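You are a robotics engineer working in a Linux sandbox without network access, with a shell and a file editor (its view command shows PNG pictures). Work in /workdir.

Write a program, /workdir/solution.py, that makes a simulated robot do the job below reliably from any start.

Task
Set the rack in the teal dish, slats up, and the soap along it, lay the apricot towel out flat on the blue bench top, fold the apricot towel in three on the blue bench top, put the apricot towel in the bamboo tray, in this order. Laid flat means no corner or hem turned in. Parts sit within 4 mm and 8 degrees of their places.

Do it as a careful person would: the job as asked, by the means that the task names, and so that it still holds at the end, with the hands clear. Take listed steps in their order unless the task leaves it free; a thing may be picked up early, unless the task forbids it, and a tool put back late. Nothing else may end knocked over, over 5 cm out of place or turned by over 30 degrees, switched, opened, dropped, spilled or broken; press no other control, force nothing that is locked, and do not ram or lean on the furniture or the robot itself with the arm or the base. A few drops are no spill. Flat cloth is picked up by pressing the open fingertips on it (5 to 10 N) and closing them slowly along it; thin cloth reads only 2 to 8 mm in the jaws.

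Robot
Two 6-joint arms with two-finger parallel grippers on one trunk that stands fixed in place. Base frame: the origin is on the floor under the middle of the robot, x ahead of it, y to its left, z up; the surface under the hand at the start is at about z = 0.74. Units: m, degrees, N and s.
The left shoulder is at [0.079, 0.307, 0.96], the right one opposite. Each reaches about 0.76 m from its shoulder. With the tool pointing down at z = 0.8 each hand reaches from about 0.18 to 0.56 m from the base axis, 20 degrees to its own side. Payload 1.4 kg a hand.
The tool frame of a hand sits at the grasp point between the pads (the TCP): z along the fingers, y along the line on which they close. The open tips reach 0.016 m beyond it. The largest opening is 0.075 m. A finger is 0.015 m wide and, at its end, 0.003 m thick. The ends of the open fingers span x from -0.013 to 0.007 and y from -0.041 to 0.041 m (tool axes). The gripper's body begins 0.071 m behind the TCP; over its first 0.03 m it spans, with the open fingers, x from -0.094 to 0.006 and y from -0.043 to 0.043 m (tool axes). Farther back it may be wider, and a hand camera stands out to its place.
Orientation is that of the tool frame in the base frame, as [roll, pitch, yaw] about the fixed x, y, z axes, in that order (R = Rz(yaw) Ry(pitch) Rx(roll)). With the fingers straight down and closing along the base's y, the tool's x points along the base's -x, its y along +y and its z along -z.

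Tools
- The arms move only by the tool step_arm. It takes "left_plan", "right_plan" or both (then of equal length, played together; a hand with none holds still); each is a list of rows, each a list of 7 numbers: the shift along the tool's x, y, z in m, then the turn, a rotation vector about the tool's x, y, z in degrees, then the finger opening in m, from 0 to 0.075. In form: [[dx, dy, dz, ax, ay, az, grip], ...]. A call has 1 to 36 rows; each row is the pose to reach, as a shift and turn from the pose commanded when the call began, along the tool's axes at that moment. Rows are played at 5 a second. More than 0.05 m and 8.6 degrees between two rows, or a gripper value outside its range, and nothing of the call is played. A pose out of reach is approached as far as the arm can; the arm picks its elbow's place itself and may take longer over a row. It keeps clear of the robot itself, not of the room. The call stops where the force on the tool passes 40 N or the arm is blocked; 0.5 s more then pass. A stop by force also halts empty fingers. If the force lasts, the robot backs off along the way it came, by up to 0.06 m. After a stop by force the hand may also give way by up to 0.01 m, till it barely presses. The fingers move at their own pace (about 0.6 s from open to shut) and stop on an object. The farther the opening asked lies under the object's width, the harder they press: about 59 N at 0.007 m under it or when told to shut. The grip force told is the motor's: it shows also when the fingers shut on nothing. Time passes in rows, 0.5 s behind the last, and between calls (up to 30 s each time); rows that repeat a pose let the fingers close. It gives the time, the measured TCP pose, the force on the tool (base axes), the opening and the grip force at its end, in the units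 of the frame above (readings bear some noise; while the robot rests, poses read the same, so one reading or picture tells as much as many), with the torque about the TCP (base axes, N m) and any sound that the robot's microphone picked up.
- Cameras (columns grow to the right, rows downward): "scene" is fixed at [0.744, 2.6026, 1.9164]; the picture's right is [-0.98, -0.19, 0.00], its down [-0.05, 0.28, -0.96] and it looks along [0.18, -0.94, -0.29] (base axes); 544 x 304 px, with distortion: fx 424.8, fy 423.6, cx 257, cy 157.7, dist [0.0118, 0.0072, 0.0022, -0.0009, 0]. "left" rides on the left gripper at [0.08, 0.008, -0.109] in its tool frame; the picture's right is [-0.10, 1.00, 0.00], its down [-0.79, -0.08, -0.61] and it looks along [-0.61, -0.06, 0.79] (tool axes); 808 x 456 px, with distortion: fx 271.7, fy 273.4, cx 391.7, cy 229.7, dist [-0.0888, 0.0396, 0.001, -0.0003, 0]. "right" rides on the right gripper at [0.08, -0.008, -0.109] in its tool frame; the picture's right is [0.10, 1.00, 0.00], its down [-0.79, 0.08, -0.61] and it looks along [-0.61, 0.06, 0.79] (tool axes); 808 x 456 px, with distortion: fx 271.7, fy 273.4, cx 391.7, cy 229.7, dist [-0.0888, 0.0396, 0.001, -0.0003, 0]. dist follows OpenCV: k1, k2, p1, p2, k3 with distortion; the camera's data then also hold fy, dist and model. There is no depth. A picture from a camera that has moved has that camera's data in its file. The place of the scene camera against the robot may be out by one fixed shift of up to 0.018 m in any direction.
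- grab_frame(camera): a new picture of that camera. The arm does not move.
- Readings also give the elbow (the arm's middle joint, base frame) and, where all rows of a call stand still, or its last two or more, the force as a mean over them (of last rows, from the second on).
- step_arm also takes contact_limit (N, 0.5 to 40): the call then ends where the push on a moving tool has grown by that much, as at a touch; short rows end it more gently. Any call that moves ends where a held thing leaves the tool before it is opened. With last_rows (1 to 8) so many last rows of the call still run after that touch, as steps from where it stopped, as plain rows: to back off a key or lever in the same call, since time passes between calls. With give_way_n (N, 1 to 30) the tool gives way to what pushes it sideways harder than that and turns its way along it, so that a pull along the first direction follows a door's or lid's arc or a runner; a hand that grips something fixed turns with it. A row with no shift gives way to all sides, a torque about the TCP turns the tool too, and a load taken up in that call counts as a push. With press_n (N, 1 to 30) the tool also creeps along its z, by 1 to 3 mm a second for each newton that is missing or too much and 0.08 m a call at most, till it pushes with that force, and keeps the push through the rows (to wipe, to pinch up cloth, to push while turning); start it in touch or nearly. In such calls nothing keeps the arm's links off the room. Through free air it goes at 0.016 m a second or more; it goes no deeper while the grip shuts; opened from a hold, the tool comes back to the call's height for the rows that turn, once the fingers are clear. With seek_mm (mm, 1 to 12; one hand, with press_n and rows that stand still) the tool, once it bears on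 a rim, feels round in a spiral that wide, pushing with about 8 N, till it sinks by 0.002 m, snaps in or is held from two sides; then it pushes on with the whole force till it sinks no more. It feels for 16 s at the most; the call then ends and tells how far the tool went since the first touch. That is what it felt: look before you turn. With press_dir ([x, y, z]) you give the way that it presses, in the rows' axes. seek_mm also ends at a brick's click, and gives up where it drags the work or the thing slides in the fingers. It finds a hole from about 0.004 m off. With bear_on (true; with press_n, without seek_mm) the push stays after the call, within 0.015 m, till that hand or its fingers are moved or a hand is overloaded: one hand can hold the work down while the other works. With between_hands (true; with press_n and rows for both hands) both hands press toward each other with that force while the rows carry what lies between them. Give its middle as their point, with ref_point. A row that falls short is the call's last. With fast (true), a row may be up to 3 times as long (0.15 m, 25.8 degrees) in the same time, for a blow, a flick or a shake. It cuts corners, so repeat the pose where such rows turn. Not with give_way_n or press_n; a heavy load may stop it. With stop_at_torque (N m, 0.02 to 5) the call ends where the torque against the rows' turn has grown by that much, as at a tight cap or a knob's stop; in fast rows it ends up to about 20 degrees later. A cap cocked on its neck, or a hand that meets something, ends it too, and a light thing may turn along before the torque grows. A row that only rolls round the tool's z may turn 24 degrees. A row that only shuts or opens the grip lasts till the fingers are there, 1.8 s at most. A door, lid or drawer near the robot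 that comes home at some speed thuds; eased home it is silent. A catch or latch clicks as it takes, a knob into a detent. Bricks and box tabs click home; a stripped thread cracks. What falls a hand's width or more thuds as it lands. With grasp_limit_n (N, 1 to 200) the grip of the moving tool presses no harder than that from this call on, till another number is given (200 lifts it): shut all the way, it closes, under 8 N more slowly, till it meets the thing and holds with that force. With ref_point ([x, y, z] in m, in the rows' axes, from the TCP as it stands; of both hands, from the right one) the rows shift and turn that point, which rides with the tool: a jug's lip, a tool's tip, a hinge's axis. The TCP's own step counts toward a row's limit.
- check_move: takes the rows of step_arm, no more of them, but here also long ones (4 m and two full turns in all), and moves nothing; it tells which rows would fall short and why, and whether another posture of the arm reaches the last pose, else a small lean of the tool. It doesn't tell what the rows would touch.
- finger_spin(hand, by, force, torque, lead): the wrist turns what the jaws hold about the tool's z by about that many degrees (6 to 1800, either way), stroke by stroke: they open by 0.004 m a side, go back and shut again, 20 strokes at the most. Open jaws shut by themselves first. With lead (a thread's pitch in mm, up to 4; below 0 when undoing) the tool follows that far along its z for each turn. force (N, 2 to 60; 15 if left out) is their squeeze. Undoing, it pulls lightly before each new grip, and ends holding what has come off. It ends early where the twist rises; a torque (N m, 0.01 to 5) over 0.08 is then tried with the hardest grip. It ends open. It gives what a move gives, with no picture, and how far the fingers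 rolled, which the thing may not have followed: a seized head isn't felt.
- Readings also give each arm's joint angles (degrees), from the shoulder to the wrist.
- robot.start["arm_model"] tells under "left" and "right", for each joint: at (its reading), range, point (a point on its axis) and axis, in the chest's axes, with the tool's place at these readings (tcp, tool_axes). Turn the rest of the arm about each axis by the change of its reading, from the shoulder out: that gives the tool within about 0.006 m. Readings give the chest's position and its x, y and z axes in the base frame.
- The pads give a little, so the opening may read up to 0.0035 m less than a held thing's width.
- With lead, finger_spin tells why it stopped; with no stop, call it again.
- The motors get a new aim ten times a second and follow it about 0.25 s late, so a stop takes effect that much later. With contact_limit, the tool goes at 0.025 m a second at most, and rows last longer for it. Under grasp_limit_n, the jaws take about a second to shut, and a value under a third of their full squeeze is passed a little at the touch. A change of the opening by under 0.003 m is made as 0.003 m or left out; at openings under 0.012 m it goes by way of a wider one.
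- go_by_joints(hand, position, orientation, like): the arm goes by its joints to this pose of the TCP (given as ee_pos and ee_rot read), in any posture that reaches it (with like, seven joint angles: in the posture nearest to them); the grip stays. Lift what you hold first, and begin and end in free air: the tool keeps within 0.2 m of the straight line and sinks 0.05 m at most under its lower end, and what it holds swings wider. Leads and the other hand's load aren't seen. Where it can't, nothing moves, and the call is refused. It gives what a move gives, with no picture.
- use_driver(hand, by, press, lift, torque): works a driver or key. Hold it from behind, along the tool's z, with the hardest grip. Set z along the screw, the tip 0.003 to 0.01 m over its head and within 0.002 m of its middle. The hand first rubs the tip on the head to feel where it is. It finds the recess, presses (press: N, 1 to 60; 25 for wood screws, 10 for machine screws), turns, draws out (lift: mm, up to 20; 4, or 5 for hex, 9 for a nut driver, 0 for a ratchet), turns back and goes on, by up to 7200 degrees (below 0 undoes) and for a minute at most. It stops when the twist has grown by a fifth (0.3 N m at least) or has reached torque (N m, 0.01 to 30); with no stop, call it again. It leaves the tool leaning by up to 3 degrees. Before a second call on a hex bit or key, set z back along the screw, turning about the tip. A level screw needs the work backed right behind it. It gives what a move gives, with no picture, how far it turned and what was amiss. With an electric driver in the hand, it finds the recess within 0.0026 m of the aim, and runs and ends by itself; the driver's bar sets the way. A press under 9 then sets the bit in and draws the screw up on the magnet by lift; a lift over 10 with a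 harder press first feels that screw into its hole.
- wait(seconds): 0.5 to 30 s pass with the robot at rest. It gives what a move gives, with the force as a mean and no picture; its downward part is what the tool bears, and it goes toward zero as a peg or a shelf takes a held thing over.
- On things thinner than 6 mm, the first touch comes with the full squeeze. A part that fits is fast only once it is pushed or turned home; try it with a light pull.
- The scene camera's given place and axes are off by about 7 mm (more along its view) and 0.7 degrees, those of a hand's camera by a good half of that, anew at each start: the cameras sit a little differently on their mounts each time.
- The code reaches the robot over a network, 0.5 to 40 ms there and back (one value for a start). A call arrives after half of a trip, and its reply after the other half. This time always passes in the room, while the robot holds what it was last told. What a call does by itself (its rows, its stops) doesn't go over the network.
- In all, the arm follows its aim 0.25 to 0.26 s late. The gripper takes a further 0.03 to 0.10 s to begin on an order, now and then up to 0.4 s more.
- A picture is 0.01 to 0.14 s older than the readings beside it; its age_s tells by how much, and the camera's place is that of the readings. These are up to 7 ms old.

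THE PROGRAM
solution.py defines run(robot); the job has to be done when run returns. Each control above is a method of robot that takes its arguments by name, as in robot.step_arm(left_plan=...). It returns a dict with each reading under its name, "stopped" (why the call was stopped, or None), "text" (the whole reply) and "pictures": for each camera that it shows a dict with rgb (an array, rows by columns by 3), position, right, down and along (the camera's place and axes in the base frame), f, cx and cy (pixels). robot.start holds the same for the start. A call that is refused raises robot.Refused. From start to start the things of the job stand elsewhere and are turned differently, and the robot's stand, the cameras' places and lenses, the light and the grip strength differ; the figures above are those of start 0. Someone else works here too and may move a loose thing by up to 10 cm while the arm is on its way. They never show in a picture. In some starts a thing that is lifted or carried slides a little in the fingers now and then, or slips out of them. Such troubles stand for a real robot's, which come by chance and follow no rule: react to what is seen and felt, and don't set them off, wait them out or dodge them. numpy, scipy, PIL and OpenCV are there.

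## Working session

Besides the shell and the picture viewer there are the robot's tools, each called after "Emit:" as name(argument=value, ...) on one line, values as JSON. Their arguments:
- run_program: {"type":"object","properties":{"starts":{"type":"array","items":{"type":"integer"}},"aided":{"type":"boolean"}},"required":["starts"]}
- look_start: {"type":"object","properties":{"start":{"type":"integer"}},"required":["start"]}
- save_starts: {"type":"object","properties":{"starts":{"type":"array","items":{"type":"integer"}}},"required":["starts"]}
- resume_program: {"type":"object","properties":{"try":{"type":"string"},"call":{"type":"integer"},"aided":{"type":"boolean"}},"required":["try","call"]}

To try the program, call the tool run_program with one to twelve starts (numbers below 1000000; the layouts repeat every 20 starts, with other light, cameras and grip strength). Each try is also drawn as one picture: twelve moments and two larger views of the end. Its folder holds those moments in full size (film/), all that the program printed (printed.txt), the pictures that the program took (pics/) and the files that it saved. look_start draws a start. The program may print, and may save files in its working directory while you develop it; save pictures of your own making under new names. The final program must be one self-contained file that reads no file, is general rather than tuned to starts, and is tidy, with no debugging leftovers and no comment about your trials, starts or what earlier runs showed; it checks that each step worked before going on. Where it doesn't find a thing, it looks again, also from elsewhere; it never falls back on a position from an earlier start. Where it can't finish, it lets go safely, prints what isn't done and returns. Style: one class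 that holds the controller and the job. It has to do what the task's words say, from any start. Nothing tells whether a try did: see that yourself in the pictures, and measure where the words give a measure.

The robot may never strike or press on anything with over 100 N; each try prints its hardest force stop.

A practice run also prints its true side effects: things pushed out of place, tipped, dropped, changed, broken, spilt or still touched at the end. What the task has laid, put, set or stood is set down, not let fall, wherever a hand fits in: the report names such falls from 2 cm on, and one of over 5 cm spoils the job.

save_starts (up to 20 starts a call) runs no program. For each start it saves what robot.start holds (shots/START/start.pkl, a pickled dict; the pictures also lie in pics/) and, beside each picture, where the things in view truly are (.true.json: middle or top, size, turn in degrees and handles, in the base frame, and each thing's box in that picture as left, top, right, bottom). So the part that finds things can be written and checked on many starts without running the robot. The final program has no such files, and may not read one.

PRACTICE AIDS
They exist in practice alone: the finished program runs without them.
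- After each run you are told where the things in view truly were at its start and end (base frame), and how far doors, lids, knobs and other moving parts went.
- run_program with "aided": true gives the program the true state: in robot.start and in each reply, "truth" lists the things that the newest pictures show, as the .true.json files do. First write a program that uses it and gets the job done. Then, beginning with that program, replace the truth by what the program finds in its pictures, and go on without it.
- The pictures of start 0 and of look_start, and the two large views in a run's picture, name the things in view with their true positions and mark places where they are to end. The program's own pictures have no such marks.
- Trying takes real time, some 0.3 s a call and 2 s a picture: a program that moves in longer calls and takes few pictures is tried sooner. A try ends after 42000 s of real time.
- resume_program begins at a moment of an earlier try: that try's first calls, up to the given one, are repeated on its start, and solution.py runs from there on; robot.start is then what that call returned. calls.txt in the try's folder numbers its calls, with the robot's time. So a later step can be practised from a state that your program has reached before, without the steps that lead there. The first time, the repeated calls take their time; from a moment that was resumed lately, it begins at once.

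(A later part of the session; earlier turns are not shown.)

```bash
cd /workdir/dev; cat part6_spread.py
```

```text
    # ------------------------------------------------------------------ laying the towel out

    def free_spot(self, size, yaw, wish):
        """The middle of a rectangle on the bench, as little beyond and beside a wished place as the things around allow."""
        grid = np.array([[x, y, 0.0] for x in np.linspace(-0.5, 0.5, 10) for y in np.linspace(-0.5, 0.5, 16)]) * [*size, 0]
        shifts = np.array([[x, y, 0.0] for x in np.arange(0.0, 0.2, 0.005) for y in np.arange(-0.16, 0.165, 0.01)])
        points = at(wish, 0.0) + shifts[:, None] + grid @ rot(2, yaw).T
        gaps = {name: self.distance(name, points).min(1) for name in STANDING}
        lack = sum(weight * np.maximum(0.0, margin - gaps[name]) for name, margin, weight in
                   (("dish", 0.027, 12), ("tray", 0.018, 12), ("basket", 0.018, 12), ("basket", 0.045, 0.9)))
        return at(wish, 0.0) + shifts[(lack + shifts[:, 0] + 0.5 * np.abs(shifts[:, 1])).argmin()]

    def site(self):
        """The middle of the towel's near edge when it lies flat, with the end away from the dish in reach of both hands."""
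        x, y, _ = self.thing("dish")[0]
        aside = (0.06 + 0.5 * max(0.0, x - 0.37)) * (1 if y > -0.07 else -1)
        return self.free_spot(TOWEL[::-1], 0.0, (0.44 + TOWEL[1] / 2, aside)) - [TOWEL[1] / 2, 0, 0]

    @staticmethod
    def farthest(site, half, reach):
        """How far beyond the site both hands get, that far to its sides, with a reach from their shoulders."""
        return SHOULDER["left"][0] + np.sqrt(reach ** 2 - (SHOULDER["left"][1] - half + abs(site[1])) ** 2) - site[0]

    def turn_line(self, ends, attitudes):
        """Lead both hands to new points, turning the towel between them as a line that grows no longer than at its ends."""
        (a0, b0), (a1, b1) = [self.tip(hand) for hand in HANDS], [ends[hand] for hand in HANDS]
        d0, d1 = a0 - b0, a1 - b1
        paths = {hand: [] for hand in HANDS}
        for t in np.arange(1, 9) / 8:
            angle = np.arctan2(d0[2], d0[1]) * (1 - t) + np.arctan2(d1[2], d1[1]) * t
            length = np.hypot(*d0[1:]) * (1 - t) + np.hypot(*d1[1:]) * t
            span = np.array([d0[0] * (1 - t) + d1[0] * t, length * np.cos(angle), length * np.sin(angle)]) * (1 - 0.2 * t * (1 - t))
            for hand in HANDS:
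                paths[hand].append((a0 + b0) / 2 * (1 - t) + (a1 + b1) / 2 * t + SIDE[hand] * span / 2)
        return self.sweep(paths, attitudes)

    def apart(self):
        return np.linalg.norm(self.tip("left") - self.tip("right"))

    def lead_edge(self, middles, attitudes, speed, half, skew=0.0):
        """Lead the middle of the level edge between the hands along points; tells whether both hold on."""
        if self.both_hold():
            self.sweep({hand: [middle + half * SIDE[hand] * rot(2, skew)[:, 1] for middle in middles] for hand in HANDS}, attitudes, speed)
        return self.both_hold()

    def hand_over(self, hand):
        """With both hands on the hanging towel, bring them level and let go with the other one."""
        site, half = self.site(), 0.45 * self.apart()
        self.turn_line({h: at(site + [0.1, half * SIDE[h], 0], 0.3) for h in HANDS}, {h: (40, SIDEWAYS[h], 0) for h in HANDS})
        if self.has_cloth(hand):
            self.let_go([OTHER[hand]])

    def make_room(self, hand):
        """Take a free hand out of the middle of the bench."""
        if self.tip(hand)[1] * SIDE[hand] < 0.17:
            self.rise([hand], 0.13)
            self.move(hand, *self.air_pose(hand, at((0.42, 0.24 * SIDE[hand]), 0.22), 40), OPEN)

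    def hang(self, hand, lean=0.0):
        """Let the towel hang from a hand alone, clear of the bench; tells whether it does."""
        tip, top = self.tip(hand), at(HANG[hand], HANG_HEIGHT - 0.0005 * abs(lean))
        ahead, height = max(self.site()[0] + 0.08, top[0]), tip[2] - TOP
        path = [top]
        if height < 0.4:
            self.make_room(OTHER[hand])
            path = [at(tip, max(0.1, height)), at((ahead, 0.7 * tip[1]), max(0.33, height)), at((ahead, 0.3 * tip[1]), 0.55), top]
        if lean or np.linalg.norm(tip - top) > 0.04:
            self.sweep({hand: path}, {hand: (60, SIDEWAYS[hand], lean)}, 0.16)
        return self.has_cloth(hand) and np.linalg.norm(self.tip(hand) - top) < 0.05

    def set_down(self, hand):
        """Lay what a hand has of the towel loosely on the bench, and let go."""
        self.make_room(OTHER[hand])
        site = self.site() + [0.0, 0.05 * SIDE[hand], 0.0]
        height = max(0.1, self.tip(hand)[2] - TOP)
        steps = ((0.08, height), (0.08, min(height, 0.3)), (0.14, 0.06))
        self.sweep({hand: [at(self.tip(hand), height), *(at(site + [ahead, 0, 0], up) for ahead, up in steps)]}, {hand: (0, 0, 0)})
        self.let_go([hand])

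    def lay_flap(self):
        """With the towel held by two opposite corners, lay it down so that its free corners trail toward the robot."""
        site, half = self.site(), min(self.apart(), 0.48) / 2
        far = min(0.22, self.farthest(site, half, 0.72))
        attitudes = {hand: (55, SIDEWAYS[hand], 0) for hand in HANDS}
        self.turn_line({hand: at(site + [0, half * SIDE[hand], 0], 0.33) for hand in HANDS}, attitudes)
        self.note("spread")
        return self.lead_edge([at(site + [ahead, 0, 0], up) for ahead, up in ((0.005, 0.245), (0.055, 0.18), (far, 0.065))], attitudes, 0.12, half)

    def corner_pose(self, hand, corner, hem=None, deeper=0.0):
        """The TCP pose for pinching a corner that lies on the bench: across its diagonal, or across the hem with that heading."""
        place, inward, _ = corner
        if hem is None:
            return self.pinch_pose(hand, place + (0.034 + deeper) * rot(2, inward)[:, 0], inward + 90 + 12 * SIDE[hand])
        sense = np.sign(wrap(hem - inward, 180))
        tip = place + (0.017 + deeper) * rot(2, inward - 45 * sense)[:, 0] + 0.02 * rot(2, inward + 45 * sense)[:, 0]
        return self.pinch_pose(hand, tip, inward - 22 * sense)

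    def hover(self, hand, place, axes):
        """Go over a TCP pose at the bench, with the fingers out of the camera's way, and look: the chart."""
        above = place + [0, 0, 0.055] - 0.025 * unit(axes[:, 0] * [-1, -1, 0])
        self.rise([hand], 0.08)
        self.follow({hand: [(above + [0, 0, 0.04], axes, OPEN), (above, axes, OPEN)]}, hold=1)
        return self.chart([self.look(hand)])

    def corners_near(self, hand, point):
        """The corners that lie flat around a point and point toward the robot."""
        corners = self.corners_in(self.chart(self.views_of({hand: point})))
        self.note("corners", corners)
        return [corner for corner in corners if abs(corner[1]) < 100]

    def take_corner(self, hand, corners, near, within, hem=None):
        """Pinch up the plainest of the corners that lie within some distance of a point; tells whether the hand has it."""
        corners = [c for c in corners if np.linalg.norm(c[0] - near) < within and self.corner_pose(hand, c, hem)]
        corner = min(corners, key=lambda c: np.linalg.norm(c[0] - near) - 2 * c[2], default=None)
        for attempt in range(4 if corner else 0):
            again = self.same_corner(self.corners_in(self.hover(hand, *self.corner_pose(hand, corner, hem)), 0.2), corner, 0.035)
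            self.note("again", [again] if again else [])
            if again and self.corner_pose(hand, again, hem):
                corner = again
            elif attempt or hem is None:
                return False
            pose = self.corner_pose(hand, corner, hem, 0.0035 * attempt)
            if pose and self.pinch(hand, *pose, 0.05 if hem is None else 0.046) and self.width(hand) < 0.007:
                self.hold[hand], self.clamp[hand] = "flat", rot(2, -corner[1]) @ pose[1]
                return True
            self.let_go([hand])
        return False

    def take_near_corner(self, hand, towel):
        """Pinch up the towel's near corner on a hand's side, if it lies flat."""
        near = towel.corners[-1, SIDE[hand]]
        return self.take_corner(hand, self.corners_near(hand, near), near, 0.07)

    def draw_nearer(self, hand, point):
        """Rake cloth that lies too far out for a pinch toward the robot, with shut fingertips."""
        back = unit((SHOULDER[hand] - point) * [1, 1, 0])
        self.rise([hand], 0.12)
        self.follow({hand: [(*self.air_pose(hand, at(point, height), 0, SIDEWAYS[hand]), 0.0) for height in (0.12, 0.04)]})
        axes = self.pose(hand)[1]
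        rows = [[float(v) for v in (*(axes.T @ back * length), 0, 0, 0, 0)] for length in np.r_[[0.0] * 12, np.arange(1, 9) * 0.011]]
        self.step(**{hand + "_plan": rows}, press_n=5, press_dir=[float(v) for v in -axes[2]])
        self.move(hand, self.pose(hand)[0] + [0, 0, 0.1], opening=OPEN)

    def take_anywhere(self, towel):
        """Pinch the towel up wherever a hand gets at it."""
        depth = cv2.distanceTransform(towel.chart.cloth, cv2.DIST_L2, 3) * CELL
        cells = np.argwhere(depth[::5, ::5] > min(0.022, 0.7 * depth.max())) * 5
        points = np.c_[towel.chart.origin + cells * CELL, np.full(len(cells), TOP)]
        outline = towel.chart.outlines[0].astype(np.float32)
        points = [p for p in points if cv2.pointPolygonTest(outline, (p[0], p[1]), False) > 0 and self.distance("dish", p) > 0.045
                  and min(abs(self.distance(name, p)) for name in ("tray", "basket")) > 0.035]
        options = sorted(((np.linalg.norm((p - SHOULDER[hand])[:2]), hand, p) for p in points for hand in HANDS), key=lambda o: o[0])
        if not options:
            raise RuntimeError("the towel lies where no hand gets at it")
        poses = [(hand, self.pinch_pose(hand, point)) for _, hand, point in options[:72:6]]
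        poses = [(hand, pose) for hand, pose in poses if pose]
        if not poses:
            self.draw_nearer(*options[0][1:])
        for hand, pose in poses[::3]:
            self.make_room(OTHER[hand])
            self.hover(hand, pose[0] + [0, 0, 0.03], pose[1])
            if self.pinch(hand, *pose, 0.055, pile=0.035):
                self.hold[hand] = "anywhere"
                return
            self.let_go([hand])

    def take_hold(self, towel, relaid):
        """Pinch up both near corners of a towel that lies nearly flat, else one corner, else any part of it.

        relaid: how often it was just laid by its near corners. If that doesn't help, one of them is only a crease.
        """
        share = towel.area / np.prod(TOWEL)
        if share > 0.8 and abs(towel.span - TOWEL[0]) < 0.04 and relaid < (3 if share > 0.9 else 1):
            for hand in HANDS:
                self.take_near_corner(hand, towel)
        corners = [c for c in self.corners_in(towel.chart) if abs(c[1]) < 100]
        for corner in sorted(corners, key=lambda c: c[0][0] - 3 * c[2])[:2]:
            hand = "left" if corner[0][1] > 0 else "right"
            if not any(self.hold.values()):
                self.make_room(OTHER[hand])
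                self.take_corner(hand, [corner], corner[0], 0.01)
        if not any(self.hold.values()):
            self.take_anywhere(towel)

    def edge_attitude(self, hand, tip, skew=0.0):
        """How a hand at a point is turned so as not to twist its corner, while the edge between the hands is that far askew."""
        if self.hold[hand] == "hanging":
            return 50, SIDEWAYS[hand], 0
        axes = rot(2, skew - 45 * SIDE[hand]) @ self.clamp[hand]
        tilt, roll, lean = self.attitude(hand, tip - axes @ TIP, axes)
        return max(tilt, 0.0), np.clip(roll, -86, 86), 0.6 * lean

    def lay_down(self):
        """Let the towel hang by both corners of a long edge, lay it down and let go.

        By corners that were pinched up flat, it is drawn toward the robot and comes to lie flat;
        its free edge grazes the bench first, so that it trails and doesn't curl under.
        Else it is drawn away, so that its free corners lie flat within reach.
        """
        site, half = self.site(), TOWEL[0] / 2 - 0.03
        ends = {hand: at(site + [0.13, half * SIDE[hand], 0], 0.34) for hand in HANDS}
        attitudes = {hand: self.edge_attitude(hand, ends[hand]) for hand in HANDS}
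        self.turn_line(ends, attitudes)
        self.note("curtain")
        if "hanging" in self.hold.values():
            steps = (0.0, 0.31), (0.0, 0.27), (0.03, 0.21), (0.12, 0.11), (min(0.23, self.farthest(site, half, 0.71)), 0.055)
        else:
            far = min(0.37, self.farthest(site, half, 0.77))
            steps = (far, 0.28), (far, 0.25), (0.65 * far, 0.18), (0.085, 0.06), (0.05, 0.035), (0.025, 0.028), (0.025, 0.012)
        middles = [at(site + [ahead, 0, 0], up) for ahead, up in steps]
        if self.lead_edge(middles[:1], attitudes, 0.13, half) and self.lead_edge(middles[1:], attitudes, 0.11, half):
            self.note("laid")
            self.let_go(HANDS, 0.05)

    def both_hold(self):
        return all(self.has_cloth(hand) for hand in HANDS)

    def find_second_corner(self, holder, misses):
        """One step from a hold with one hand toward both corners of a long edge; tells whether it got on."""
        taker = OTHER[holder]
        if not (self.hang(holder, (0, 30, -30)[misses % 3] * SIDE[holder]) and self.take_lowest(taker)):
            return False
        self.note("taken", round(self.apart(), 3))
        if self.hold[holder] == "anywhere" or self.apart() < 0.42:
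            self.hand_over(taker)
            return True
        if not self.lay_flap():
            return False
        self.let_go([taker])
        self.note("flap")
        site = self.site()
        places = {hand: site + [0.06, 0.125 * SIDE[hand], 0] for hand in HANDS}
        corners = self.corners_near(taker, places[taker] - [0.02, 0, 0])
        if not self.take_corner(taker, corners, places[taker], 0.1):
            if misses or self.hold[holder] == "hanging":
                self.let_go([holder])
            return False
        if self.hold[holder] == "hanging" and not any(np.linalg.norm(c[0] - places[holder]) < 0.1 for c in corners):
            # The other flap is rolled up; it unrolls when the towel hangs from the new corner alone.
            self.let_go([holder])
            return True
        # The other flap may lie over the edge between the hands: it falls off when that edge is steep.
        low = at((site[0] + 0.1, self.tip(taker)[1]), 0.07)
        ends = {taker: low, holder: low + [0.02, 0.14 * SIDE[holder], 0.35]}
        self.turn_line(ends, {hand: self.edge_attitude(hand, ends[hand]) for hand in HANDS})
        self.note("steep")
        return True

    def find_towel(self):
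        """Measure the towel where it is laid out; look over the whole bench if it isn't there."""
        towel = self.inspect(self.site() + [TOWEL[1] / 2, 0, 0], TOWEL[1])
        if towel is None or towel.area < 0.012:
            towel = self.measure(self.chart(list(self.lookouts("right"))))
        if towel is None:
            raise RuntimeError("the towel is not to be seen")
        return towel

    def curl(self, towel):
        """By how much a part of the towel's far edge stands up, as inspect's views from behind and from the sides differ on it."""
        charts = [self.chart([view]) for view in towel.chart.views]
        gains = []
        for aside in (-0.19, -0.12, -0.04, 0.04, 0.12, 0.19):
            mark = towel.middle + aside * towel.across + TOWEL[1] / 2 * towel.ahead
            ends = [self.edge_near(chart, mark, towel.ahead) for chart in charts]
            pairs = [(a - b) @ towel.ahead for a, b in zip(ends[:2], ends[2:]) if a is not None and b is not None]
            gains += [np.mean(pairs)] if pairs else []
        return max(gains) - np.median(gains) if gains else 0.0

    def lies_flat(self, towel, share=0.96):
        """Whether that share of the towel shows, with no corner or hem turned in, on the bare bench top."""
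        clear = all(self.distance(name, np.array(list(towel.corners.values()))).min() > -0.003 for name in STANDING)
        return (clear and towel.area > share * np.prod(TOWEL) and towel.diagonal > np.hypot(*TOWEL) - 0.028
                and towel.span > TOWEL[0] - 0.03 and towel.depth > TOWEL[1] - 0.005 and self.curl(towel) < 0.007)

    def spread_out(self):
        """Lay the towel out flat anew, from wherever it is; gives its measures."""
        misses, relaid, share, touched = 0, 0, 0.967, False
        while self.reading["time_s"] < PATIENCE:
            for hand in HANDS:
                if self.hold[hand] and not self.has_cloth(hand):
                    self.let_go([hand])
            holders = [hand for hand in HANDS if self.hold[hand]]
            self.note("round", self.hold)
            if len(holders) == 2:
                self.lay_down()
            elif holders and misses < 4:
                misses = 0 if self.find_second_corner(holders[0], misses) else misses + 1
            elif holders:
                self.set_down(holders[0])
            elif "basket" in self.on_bench:
                self.take_from_basket()
                self.on_bench.discard("basket")
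            else:
                towel = self.find_towel()
                if touched and self.lies_flat(towel, share):
                    return towel
                if self.lies_flat(towel, 0.94):
                    share = max(0.945, share - 0.007)  # the cameras' scale is not known better than this
                self.take_hold(towel, relaid)
                misses, relaid = 0, (relaid + 1) * all(self.hold.values())
            touched = True
        raise RuntimeError("the towel would not lie flat")
```

```bash
cd /workdir/dev; cat part7_fold.py part8_job.py part9_tail.py
```

```text
    # ------------------------------------------------------------------ folding

    def end_corners(self, towel, hand, pull=0.0):
        """The near and the far corner of the flat towel's end on a hand's side, once the near one is pulled toward the robot."""
        swing = rot(2, SIDE[hand] * np.degrees(pull / 0.65))
        near, far = (towel.corners[i, SIDE[hand]] for i in (-1, 1))
        return [(near - pull * towel.ahead + swing @ (place - near), heading(swing @ (-i * towel.ahead - SIDE[hand] * towel.across)), 0.1)
                for place, i in ((near, -1), (far, 1))]

    def pull_for(self, towel, hand):
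        """How far an end has to be pulled by the other hand till the hand on its side reaches its far corner; None if it can't."""
        hem = heading(towel.ahead)
        for pull in np.arange(0.0, 0.115, 0.01):
            near, far = self.end_corners(towel, hand, pull)
            if not self.corner_pose(OTHER[hand], near, hem):
                return None
            if self.corner_pose(hand, far, hem):
                return pull
        return None

    def pull_corner(self, hand, point):
        """Draw a held corner to a point, as low as can be with the wrist out of the other arm's way."""
        poses = ((at(point, height), facing(yaw * SIDE[hand], tilt))
                 for height in (0.02, 0.035, 0.05, 0.065, 0.08) for tilt in (48, 42) for yaw in (-40, -30, -50, -70))
        tip, axes = next((pose for pose in poses if self.can_be(hand, pose[0] - pose[1] @ TIP, pose[1])), (point, self.pose(hand)[1]))
        self.rise([hand], tip[2] - TOP)
        self.move(hand, tip - axes @ TIP, axes, pace=0.012, hold=1)

    def take_end(self, towel):
        """Pinch up both corners of one end of the flat towel; gives the hand that has the far one, or None."""
        pulls = {hand: self.pull_for(towel, hand) for hand in HANDS}
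        hand = min((hand for hand in HANDS if pulls[hand] is not None), key=pulls.get, default=None)
        self.note("pulls", pulls)
        if hand is None:
            return None
        puller, hem = OTHER[hand], heading(towel.ahead)
        near, far = self.end_corners(towel, hand)[0], self.end_corners(towel, hand, pulls[hand])[1]
        self.move(hand, *self.air_pose(hand, at(far[0] - 0.13 * towel.ahead + 0.14 * SIDE[hand] * towel.across, 0.19), 18), OPEN)
        if not self.take_corner(puller, [near], near[0], 0.01, hem):
            return None
        start, error = self.tip(puller), np.zeros(3)
        for pull in max(0.0, pulls[hand] - 0.02) + np.arange(0.0, 0.05, 0.015):
            self.pull_corner(puller, start - pull * towel.ahead)
            place, inward, leg = self.end_corners(towel, hand, pull + 0.015)[1]
            far = place + error, inward, leg
            seen = self.same_corner(self.corners_in(self.chart([self.look(hand)])), far, 0.05)
            self.note("corners", [seen] if seen else [])
            far = seen or far
            error = far[0] - place
            if self.corner_pose(hand, (far[0] + 0.004 * towel.ahead, *far[1:]), hem):
                break
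        if self.has_cloth(puller) and self.take_corner(hand, [far], far[0], 0.01, hem):
            return hand
        self.let_go([puller])
        return None

    def lead_end(self, hand, half, legs):
        """Lead the end that the hands hold, one hand by its far corner, along legs (points, skew, speed); tells whether both hold on."""
        for middles, skew, speed in legs:
            attitudes = {h: self.edge_attitude(h, middles[-1] + half * SIDE[h] * rot(2, skew)[:, 1], skew) for h in HANDS}
            if abs(skew) > 60:
                attitudes[OTHER[hand]] = 50, 10 * SIDE[hand], 0  # keeps the wrist that reaches across from the other arm
            if not self.lead_edge(middles, attitudes, speed, half, skew):
                return False
            self.note("stroke")
        return True

    def fold(self, towel):
        """Lift the flat towel by one end and lower it to and fro, so that it lies in three layers; gives its measures, or None.

        The second and the third layer are steered over where the first one is seen to have landed.
        """
        hand = self.take_end(towel)
        if hand is None:
            return None
        side, half = SIDE[hand], min(self.apart() / 2 + 0.004, TOWEL[1] / 2 - 0.02)
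        start, skew = (self.tip("left") + self.tip("right")) / 2, -15.0 * side
        stack = self.free_spot((TOWEL[0] / 3 + 0.02, TOWEL[1] + 0.02), skew, (0.56, -0.02 * side))
        ahead, aside = rot(2, skew)[:, 0], side * rot(2, skew)[:, 1]
        peeled, over = at(start + [0.02, -0.1 * side, 0.0], 0.28), stack + 0.017 * aside  # the free end hangs toward the near corner
        self.note("end", round(half, 3), stack)
        if not self.lead_end(hand, half, (
                ([at(start, 0.07), at(start + [0.015, -0.025 * side, 0.0], 0.11)], -84 * side, 0.11),
                ([peeled], -65 * side, 0.13),
                ([at((peeled + stack) / 2, 0.43)], -45 * side, 0.13),
                ([at(over + 0.02 * ahead, 0.48)], skew, 0.11),
                ([at(over + 0.06 * ahead, 0.455)], skew, 0.08),
                ([at(over + 0.06 * ahead, 0.435), at((over + stack) / 2 - 0.078 * ahead, 0.315)], skew, 0.09))):
            return None
        expected = stack + 0.015 * ahead + TOWEL[1] / 2 * aside
        edge = self.edge_near(self.chart([self.look(OTHER[hand])]), expected, aside)
        self.note("first", stack, ahead, aside, None if edge is None else (edge - expected) @ aside)
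        if edge is not None:
            stack = stack + edge - expected
        if not self.lead_end(hand, half, (([at(stack + 0.067 * ahead, 0.165)], skew, 0.09),
                                          ([at(stack - 0.05 * ahead, 0.045), at(stack - 0.062 * ahead, 0.028)], skew, 0.09))):
            return None
        self.let_go(HANDS, 0.035)
        self.note("stroke")
        towel = self.inspect(stack, TOWEL[0] / 3, 0.012)
        return towel if self.is_folded(towel) else None

    def is_folded(self, towel, margin=0.035):
        """Whether the towel's outline is a neat rectangle of its width by a third of its length; the later, the less strictly."""
        if towel is None:
            return False
        short, long = sorted((towel.span, towel.depth))
        margin += 0.02 * (self.reading["time_s"] / PATIENCE) ** 2
        return abs(short - TOWEL[0] / 3) < 0.04 and abs(long - TOWEL[1]) < margin and towel.area > 0.85 * short * long

    # ------------------------------------------------------------------ into the tray

    def carry_stack(self, points, yaw, speed=0.1):
        """Lead the left hand with the folded towel along points; tells whether it holds on."""
        roll = np.clip(yaw - heading(points[-1] - SHOULDER["left"]), -104, 104)
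        self.sweep({"left": points}, {"left": (0, roll, 0)}, speed)
        return self.has_cloth("left")

    def take_stack(self, towel, inset):
        """Pinch the folded towel that far from its left end and lift it there; gives the hand's yaw if all layers came along.

        The hand leans, so that the outer finger stands on the bench and sweeps up the lowest layer too.
        """
        hand, end = "left", towel.middle + towel.across * towel.span / 2
        pose = self.pinch_pose(hand, end - inset * towel.across, heading(towel.across))
        self.make_room(OTHER[hand])
        end = pose and self.edge_near(self.hover(hand, pose[0] + [0, 0, 0.02], pose[1]), end, towel.across)
        pose = None if end is None else self.pinch_pose(hand, end - inset * towel.across, heading(towel.across))
        if pose is None:
            return None
        axes = turn(-11 * towel.ahead) @ pose[1]
        place = end - inset * towel.across - axes @ TIP
        if self.pinch(hand, place, axes, 0.07, 9, 0.03, -0.02 * towel.across) and self.width(hand) > 0.006:
            start, yaw = self.tip(hand), wrap(heading(pose[1][:, 1]) - 90)
            self.carry_stack([at(start, 0.05), at(start - 0.08 * towel.across, 0.135)], yaw)
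            chart = self.chart([self.look(hand)])
            spots = [end - i * towel.across + j * towel.ahead for i in (0.025, 0.035, 0.045) for j in np.arange(0.0, 0.06, 0.01)]
            self.note("stack", inset, self.width(hand), self.cells(chart, chart.cloth, spots).mean().round(2))
            if self.cells(chart, chart.cloth, spots).mean() < 0.4 and self.has_cloth(hand):
                return yaw
            self.carry_stack([at(start, 0.04), at(start, 0.02)], yaw)
        self.note("thin", inset, self.width(hand))
        self.let_go([hand], 0.04)
        return None

    def put_in_tray(self, towel):
        """Carry the folded towel by one end and lay it in the tray; tells whether it lies there."""
        hand = "left"
        self.views_of({hand: self.thing("tray")[0]}, 0.17, 0.22, 5)
        for inset in (0.03, 0.026, 0.03, 0.026):
            yaw = self.take_stack(towel, inset)
            if yaw is not None:
                break
            towel = self.inspect(towel.middle, TOWEL[0] / 3, 0.012)
            if not self.is_folded(towel, 0.04):
                return False
        else:
            return False
        held = self.carry_stack([at(self.tip(hand) - 0.02 * towel.across, 0.33)], yaw) and self.lay_in_tray(towel, yaw)
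        self.let_go([hand], 0.04)
        return held and self.in_tray()

    def lay_in_tray(self, towel, yaw):
        """Lower the hanging stack into the tray, and once more if its free end lands aside; tells whether the hand holds on.

        The free end touches down while the hand comes back, so that it trails.
        """
        place, axes = self.thing("tray")
        axes = rot(2, wrap(heading(axes[:, 0]), 180))
        turned = yaw + heading(axes[:, 0]) + 90 - heading(towel.ahead)
        steps = np.array([(0.14, 0.32), (0.14, 0.28), (0.115, 0.235), (0.075, 0.18), (-0.015, 0.125), (-0.085, 0.07), (-0.115, 0.04),
                          (-0.115, 0.022)])
        asides, back = np.array([0.007, 0.018]), []
        for _ in range(3):
            lower = [at(place + axes @ [ahead, np.interp(ahead, (-0.085, 0.075), asides), 0.0], up) for ahead, up in steps]
            if not (self.carry_stack(back + lower[:1], turned) and self.carry_stack(lower[1:], turned, 0.08)):
                return False
            expected = place + axes @ [0.065, towel.depth / 2, 0.0]
            edge = self.edge_near(self.chart([self.look("left")], 0.016), expected, axes[:, 1], on_bench=False)
            stray = 0.0 if edge is None else (edge - expected) @ axes[:, 1]
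            self.note("down", edge is not None, round(stray, 4), asides)
            if abs(stray) < 0.011:
                break
            asides, back = asides + np.clip(stray, -0.03, 0.03) * np.array([0.3, -1.3]), lower[:1:-1]
        return True

    def in_tray(self):
        """Whether the towel lies folded inside the tray."""
        place = self.thing("tray")[0]
        views = [view for back, aside in ((0.2, -0.04), (0.19, 0.05), (0.06, 0.0))
                 for view in self.views_of({"left": place + [0, aside, 0]}, back, 0.23, 0)]
        towel = self.measure(self.chart(views, 0.018))
        self.note("inspect", towel)
        return self.is_folded(towel, 0.042) and all(self.distance("tray", c) < 0.008 for c in towel.corners.values())

    # ------------------------------------------------------------------ the job

    def towel_job(self):
        """Lay the towel out, fold it and put it in the tray; from the start again if it comes apart."""
        if "tray" not in self.found:
            self.find("tray", "left")
        while self.steps_done < 5:
            self.steps_done = 2
            towel = self.spread_out()
            self.steps_done = 3
            self.check_parts()
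            towel = self.fold(towel)
            if towel:
                self.steps_done = 4
                self.steps_done += self.put_in_tray(towel)

    def let_go_safely(self):
        """Set down whatever the hands hold."""
        if all(self.hold.values()):
            self.hand_over("left")
        for hand in HANDS:
            if self.hold[hand]:
                self.set_down(hand)
            elif self.grip[hand] == 0.0:
                self.lower_part(hand)
                self.set_grip([hand], OPEN, 3)

    def run(self):
        try:
            self.survey()
            for name in ("rack", "soap"):
                self.seat(name, self.thing(name) if name in self.found else None)
                self.steps_done += 1
            self.towel_job()
            self.check_parts()
        except (RuntimeError, self.robot.Refused) as trouble:
            print(f"Stopped: {trouble}. Not done: {', '.join(STEPS[self.steps_done:] or STEPS[1:2])}.")
            self.let_go_safely()
        self.park(HANDS)


def run(robot):
    BenchJob(robot).run()
```

```bash
cd /workdir/dev; cat part3_parts.py
```

```text
    # ------------------------------------------------------------------ finding things

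    def survey(self):
        """Look over the bench from several postures, so that both arms are modelled."""
        for x, y, z, yaw in ((0.32, 0.22, 0.99, -10), (0.42, 0.27, 0.97, -75), (0.36, 0.16, 0.92, 20)):
            self.follow({hand: [(np.array([x, 0.04 + y * SIDE[hand], z]), facing(yaw * SIDE[hand]), OPEN)]
                         for hand in HANDS}, hold=1)
            if "bench" not in self.found:
                self.place_bench([self.take_view(hand) for hand in HANDS])
            for hand in HANDS:
                self.look(hand)

    def park(self, hands):
        """Take hands up and out of the way."""
        hands = [hand for hand in hands if np.linalg.norm(self.pose(hand)[0] - self.rest_pose(hand)[0]) > 0.03]
        if hands:
            self.rise(hands, 0.12)
            self.follow({hand: [(*self.rest_pose(hand), None)] for hand in hands})

    def lookouts(self, first):
        """Pictures of the bench from one place after another, beginning with the given hand."""
        for x, y, z, yaw, tilt in ((0.33, 0.13, 0.95, -10, 0), (0.42, 0.3, 0.98, -60, 10), (0.3, 0.3, 0.99, 15, 5),
                                   (0.5, 0.1, 0.98, -25, 25), (0.26, 0.05, 0.93, -30, 0), (0.55, 0.35, 0.98, 10, 25)):
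            for hand in (first, OTHER[first]):
                self.park([OTHER[hand]])
                self.rise([hand], 0.12)
                self.move(hand, np.array([x, y * SIDE[hand], z]), facing(yaw * SIDE[hand], tilt), hold=1)
                yield self.look(hand)

    def find(self, name, hand):
        """Look from place to place until a thing that stands on the bench is seen."""
        if not any(name in view.seen for view in self.lookouts(hand)):
            raise RuntimeError(f"the {name} is not to be seen")

    # ------------------------------------------------------------------ rack and soap

    def place_of(self, name):
        """Where a part belongs."""
        place, axes = self.thing("dish")
        return at(place + axes @ self.rack_offset * (0.5 if name == "soap" else 0.0), SEAT[name]), axes

    @staticmethod
    def grasp_pose(pose, flip, tilt, above=0.0):
        """TCP pose for taking a part by its long sides."""
        axes = pose[1] @ facing(flip, tilt)
        return pose[0] + GRASP_HEIGHT * pose[1][:, 2] + [0, 0, above] - axes @ TIP, axes

    @staticmethod
    def righted(pose, like, steepest=0.0):
        """A part's pose with no lean to its side, and at most that slope lengthwise; it points the same way as like."""
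        along = pose[1][:, 0] * np.copysign(1, pose[1][:, 0] @ like[1][:, 0])
        pitch = -np.degrees(np.arcsin(np.clip(along[2], -steepest, steepest)))
        axes = rot(2, heading(along)) @ rot(1, pitch if abs(pitch) > 6 else 0.0)
        return pose[0] + 0.012 * (pose[1][:, 2] - axes[:, 2]), axes

    def plan_carry(self, source, target):
        """The hand, the flips at both ends and the tilt that best reach both poses, or None."""
        options = []
        for hand in HANDS:
            for tilt in (0, 8, -8, 16, 24, 32):
                ends = [max((min(self.slack(hand, *self.grasp_pose(pose, flip, tilt, above)) for above in (0.0, 0.06)), flip)
                            for flip in (0, 180)) for pose in (source, target)]
                room = min(ends[0][0], ends[1][0])
                if room > 3:
                    options.append((min(room, 18) - 0.3 * abs(tilt) - 20 * (hand == self.missed_with), hand, ends[0][1], ends[1][1], tilt))
        return max(options)[1:] if options else None

    def distance(self, name, points):
        """How far points lie outside a thing, seen from above."""
        place, axes = self.thing(name)
        beyond = np.abs((points - place) @ axes)[..., :2] - np.array(SIZE[name][:2]) / 2
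        return np.linalg.norm(np.maximum(beyond, 0), axis=-1) + np.minimum(beyond.max(-1), 0)

    def room_for_part(self, spot, source):
        """Whether a part that comes from source can be set down at a spot."""
        others = [name for name in self.on_bench if name in STANDING or np.linalg.norm(self.thing(name)[0] - source) > 0.01]
        return self.distance("bench", spot) < -0.06 and all(self.distance(name, spot) > 0.07 for name in others)

    def halfway(self, source, target):
        """A free spot on the bench from which a part can be carried on, where no single carry does it."""
        near = self.thing("bench")[0][0] - SIZE["bench"][0] / 2
        spots = [(at((x, y), 0.0), rot(2, yaw)) for x in np.arange(near + 0.07, 0.62, 0.03)
                 for y in self.thing("bench")[0][1] + np.arange(-0.2, 0.16, 0.03) for yaw in (0, 45, 90, 135)]
        for spot in sorted(spots, key=lambda spot: np.linalg.norm(spot[0] - [0.4, 0.0, TOP])):
            if self.room_for_part(spot[0], source[0]) and self.plan_carry(source, spot) and self.plan_carry(spot, target):
                return spot
        raise RuntimeError("a part is out of reach")

    def part_seen(self, view, name):
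        """A part's pose in the picture: on the bench, in or on the dish, or as it has fallen."""
        if name in view.seen:
            return self.thing(name)
        beside = view.mask["bench"] | view.mask["dish"] | (view.mask["wood"] & (name == "soap"))
        match = self.track(view, name, self.place_of(name), [12, 12, 4, 8, 8, 8], beside, margin=24)
        if match is None or match.agreeing < 0.75 * len(match.rays):
            match = self.search(view, name, SEAT[name], beside) or match
        if match is None or self.distance("dish", match.pose[0]) > 0.02:
            match = self.search(view, name)
        if match is None or match.flaw > 0.04:
            fallen = self.search(view, name, 0.01, beside, fallen=True)
            if fallen and fallen.flaw < (0.25 * match.flaw if match else 0.1):
                return fallen.pose
        return match.pose if match and match.doubt[:2].max() < 2.5 else None

    def pick(self, name, source, target):
        """Take a part up. Gives the hand that tried, and the part's pose in its tool frame or None."""
        opening, source = SIZE[name][1] + 0.016, self.righted(source, source)
        for _ in range(6):
            plan = self.plan_carry(source, target) or self.plan_carry(source, self.halfway(source, target))
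            hand, flip, _, tilt = plan
            hover = self.grasp_pose(source, flip, tilt, 0.035)
            self.park([OTHER[hand]])
            if self.stride(self.pose(hand), hover, 0.02, 12) > 1:
                self.rise([hand], 0.08)
                self.move(hand, hover[0] + [0, 0, 0.04], hover[1], opening)
            self.move(hand, *hover, opening, pace=0.025, hold=1)
            seen = self.part_seen(self.look(hand), name)
            if seen is None:
                return hand, None
            expected, source = source, self.righted(seen, source, 0.7)
            if not self.plan_carry(source, source):
                source = self.righted(seen, source)
            if self.stride(expected, source, 0.008, 9) < 1:
                break
        else:
            return hand, None
        gap, roll = self.distance("dish", source[0]), abs(seen[1][2, 1])
        if (roll < 0.3 or gap < 0.003) and self.close_on(hand, name, source, flip, tilt, 0.003 + 0.012 * roll):
            (place, axes), half = self.pose(hand), 0.012 * source[1][:, 2]
            inside = axes.T @ (source[0] + half - place) * [1, 0, 1] - axes.T @ half
            self.on_bench.discard(name)
            self.move(hand, place + [0, 0, TOP + CARRY_HEIGHT - source[0][2] + 0.04 * abs(source[1][2, 0])], axes)
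            return hand, (inside, facing(flip, tilt).T)
        self.set_grip([hand], OPEN, 3)
        self.rise([hand], 0.08)
        if gap > 0.003 and (roll > 0.3 or gap < 0.04 or np.hypot(*source[0][:2]) < 0.26):
            self.slide_clear(hand, name, seen)
        return hand, None

    def close_on(self, hand, name, source, flip, tilt, within):
        """Go down round a part and shut the jaws, if the hand gets that near to its grasp; tells whether it has the part."""
        grasp = self.grasp_pose(source, flip, tilt)
        self.settle(hand, *self.grasp_pose(source, flip, tilt, 0.016), 0.002, 3)
        if np.linalg.norm((self.pose(hand)[0] - grasp[0])[:2]) < 0.006 and not self.move(hand, *grasp, pace=0.006, contact_limit=8):
            self.settle(hand, *grasp, 0.0008, 4)
        if np.linalg.norm((self.pose(hand)[0] - grasp[0]) * [0.6, 0.6, 1]) > within:
            return False
        self.set_grip([hand], 0.0, 6, grasp_limit_n=25)
        return self.holds(hand, name)

    def slide_clear(self, hand, name, pose):
        """Slide a part that the gripper can't get round clear of the trunk and other things, with the fingertips pressed on it.

        One that stands on its edge is drawn crosswise, so that it comes to lie flat.
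        """
        points, along = SHAPE[name] @ pose[1].T + pose[0], heading(pose[1][:, 0])
        top = np.r_[points.mean(0)[:2], points[:, 2].max()]

        def worth(way):
            end = top + 0.05 * rot(2, way)[:, 0]
            gaps = [self.distance(other, end) for other in (self.on_bench & self.found) - {name}]
            return min(0.06, np.hypot(*end[:2]) - 0.21, -self.distance("bench", end), *gaps) + 0.02 * abs(np.sin(np.radians(way - along)))

        shift = 0.05 * rot(2, max(range(0, 360, 15), key=worth))[:, 0]
        easy = self.pinch_pose(hand, top, along) if np.hypot(*top[:2]) > 0.26 else None
        axes = easy[1] if easy else facing(0.0, -5)
        self.follow({hand: [(top + [0, 0, up] - axes @ TIP, axes, 0.025) for up in (0.04, 0.006)]}, pace=0.02)
        for slide in (0.0, 1.0):
            self.press(hand, [0.025] * 9, 4, slide * shift)
        self.move(hand, self.pose(hand)[0] + [0, 0, 0.07], opening=OPEN)

    def holds(self, hand, name):
        return -0.007 < self.width(hand) - SIZE[name][1] < 0.006

    def held_pose(self, view, name, held):
        """A held part's pose in the tool frame, corrected by the picture."""
        place, axes = view.tool
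        beside = view.mask["bench"] | view.mask["dish"] | (view.mask["wood"] & (name == "soap"))
        match = self.track(view, name, (place + axes @ held[0], axes @ held[1]), [10, 2, 3, 1.5, 6, 2], beside, margin=30)
        return held if match is None else (axes.T @ (match.pose[0] - place), axes.T @ match.pose[1])

    def carry_pose(self, hand, held, target, above):
        """TCP pose that has the held part level, that high over the target."""
        poses = []
        for flip in (0, 180):
            axes = target[1] @ rot(2, flip) @ held[1].T
            poses.append((target[0] + [0, 0, above] - axes @ held[0], axes))
        return max(poses, key=lambda pose: self.slack(hand, *pose))

    def put(self, hand, name, held, spot=None):
        """Carry the held part to its place, or to a spot on the bench, and set it down."""
        clear = 0.018 if name == "rack" else 0.01
        above, trims, checks = clear, 0, 0
        for _ in range(14):
            target = spot or self.place_of(name)
            far = np.linalg.norm((self.tip(hand) - target[0])[:2]) > 0.018
            if far:
                above = clear
            goal = self.carry_pose(hand, held, target, TOP + CARRY_HEIGHT - target[0][2] if far else above)
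            if self.slack(hand, *goal) < 0 and not spot:
                spot = self.halfway_in_hand(hand, held)
                continue
            if far:
                self.rise([hand], CARRY_HEIGHT + GRASP_HEIGHT)
                self.move(hand, *goal, pace=0.025, hold=1)
            else:
                self.settle(hand, *goal, *((0.0015, 2) if above == clear else (0.0008, 4)))
            if not self.holds(hand, name):
                break
            view = self.look(hand)
            held = self.held_pose(view, name, held)
            if not spot and "dish" not in view.seen and checks < 2:
                self.rise([hand], 0.1 + 0.03 * checks)
                self.look(hand)
                above, checks = clear, checks + 1
                continue
            target = spot or self.place_of(name)
            off = self.carry_pose(hand, held, target, above)[0] - self.pose(hand)[0]
            if far or np.linalg.norm(off) > (0.004 if above == clear else 0.006):
                above = clear
            elif above == clear:
                place, axes = self.carry_pose(hand, held, target, 0.0)
                low = np.clip(0.0 if spot else TOP + RIM_CLEAR - (place + axes @ TIP)[2], 0.0015, 0.008)
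                self.settle(hand, *self.carry_pose(hand, held, target, clear - 0.003), 0.001, 4)
                self.settle(hand, *self.carry_pose(hand, held, target, max(low, 0.005)), 0.0012, 2)
                if self.pose(hand)[0][2] < place[2] + low + 0.0075:
                    above = low
            elif np.hypot(*off[:2]) < 0.0012 + 0.0003 * trims:
                break
            else:
                trims += 1
        else:
            self.lower_part(hand)
        self.release_part(hand, name)

    def release_part(self, hand, name):
        """Open the hand and draw it up; where the dish's wall keeps it from opening, a little higher."""
        for _ in range(4):
            self.set_grip([hand], SIZE[name][1] + 0.01, 3)
            if self.width(hand) < SIZE[name][1] + 0.007:
                self.set_grip([hand], SIZE[name][1] + 0.01, 2)
            if self.width(hand) > SIZE[name][1] + 0.007:
                break
            self.set_grip([hand], 0.0, 4)
            place, axes = self.pose(hand)
            self.settle(hand, place + [0, 0, 0.005], axes, 0.001, 3)
        place = self.pose(hand)[0]
        self.follow({hand: [(place + [0, 0, 0.02], None, None), (place + [0, 0, 0.045], None, OPEN)]}, pace=0.012, hold=2)

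    def lower_part(self, hand):
        """Go straight down with a held part till it touches."""
        for height, limit in ((CARRY_HEIGHT, 20), (0.0, 6), (0.0, 6)):
            drop = self.tip(hand)[2] - TOP - GRASP_HEIGHT - height
            if drop > 0.002:
                self.move(hand, self.pose(hand)[0] - [0, 0, drop], contact_limit=limit)

    def halfway_in_hand(self, hand, held):
        """A free spot on the bench that the hand reaches with the part as it holds it."""
        place, axes = self.pose(hand)
        spots = [(at(place + rot(2, a)[:, 0] * r, 0.0), rot(2, heading((axes @ held[1])[:, 0])))
                 for r in (0.0, 0.04, 0.08, 0.12, 0.16) for a in range(0, 360, 30)]
        for spot in spots:
            if self.room_for_part(spot[0], place) and self.slack(hand, *self.carry_pose(hand, held, spot, 0.02)) > 3:
                return spot
        raise RuntimeError("no free spot for a part")

    def sits(self, name, pose, within, turned):
        """Whether a part with that pose lies level in its place: in the middle of the dish, the soap also of the rack."""
        place, axes = self.thing("dish")
        off, twist = (pose[0] - at(place, SEAT[name])) @ axes, wrap(heading(pose[1][:, 0]) - heading(axes[:, 0]), 180)
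        aside = max(np.hypot(*off[:2]), np.hypot(*(off - self.rack_offset * (name == "soap"))[:2]))
        return abs(off[2]) < 0.0045 and pose[1][2, 2] > np.cos(np.radians(6.5)) and aside < within and abs(twist) < turned

    def rack_astray(self, view, soap):
        """Whether a picture from over the dish shows the rack out of its place; the soap, at that pose, may hide most of it."""
        place, axes = self.place_of("rack")
        if "dish" not in view.seen or np.linalg.norm((view.tool[0] - place)[:2]) > 0.05:
            return False
        match = self.track(view, "rack", (place, axes), [12, 12, 1, 1, 1, 8], view.mask["bench"] | view.mask["dish"], margin=24)
        if match is None or match.flaw > 0.15 or match.doubt[:2].max() > 1.6:
            return soap is None or not self.sits("soap", soap, 0.02, 90)
        return not self.sits("rack", match.pose, 0.0032, 6.5)

    def seat(self, name, source=None, astray=False):
        """Bring a part from a pose, if that is known, to its place and check it there; again if it isn't well within the limits.

        Where the rack has gone astray, the soap waits on the bench till the rack is seated anew.
        """
        hand = "right" if name == "rack" else "left"
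        for attempt in range(12):
            if "dish" not in self.found:
                self.find("dish", hand)
            source = source or next(filter(None, (self.part_seen(view, name) for view in self.lookouts(hand))), None)
            if source is None:
                raise RuntimeError(f"the {name} is not to be seen")
            if astray and self.distance("dish", source[0]) > 0.06:
                self.seat("rack", self.place_of("rack"))
                astray = False
            hand, held = self.pick(name, source, self.place_of(name))
            self.missed_with = None if held else hand
            if held:
                direct = not astray and self.slack(hand, *self.carry_pose(hand, held, self.place_of(name), 0.02)) > 0
                self.put(hand, name, held, None if direct else self.halfway(self.righted(source, source), self.place_of(name)))
            view = self.look(hand)
            source = self.part_seen(view, name) if held else None
            astray = astray or bool(name == "soap" and held and self.rack_astray(view, source))
            if source and not astray and "dish" in view.seen and self.sits(name, source, SEATED[name] + 0.00015 * attempt, 4.5):
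                if name == "rack":
                    place, axes = self.place_of(name)
                    self.rack_offset = axes.T @ (source[0] - place) * [1, 1, 0]
                return
        raise RuntimeError(f"the {name} would not sit in its place")

    def check_parts(self):
        """Look whether the rack and the soap are still in their places; if not, seat them again."""
        for above in (0.05, 0.065, 0.04):
            place = self.place_of("soap")
            hand, flip, _, tilt = self.plan_carry(place, place) or ("left", 0, 0, 24)
            self.make_room(OTHER[hand])
            self.rise([hand], 0.09)
            self.move(hand, *self.grasp_pose(place, flip, tilt, above), OPEN, hold=1)
            view = self.look(hand)
            soap = self.part_seen(view, "soap")
            astray = self.rack_astray(view, soap)
            if soap and not astray and self.sits("soap", soap, 0.0034, 7):
                return
        self.seat("soap", soap, astray)
```

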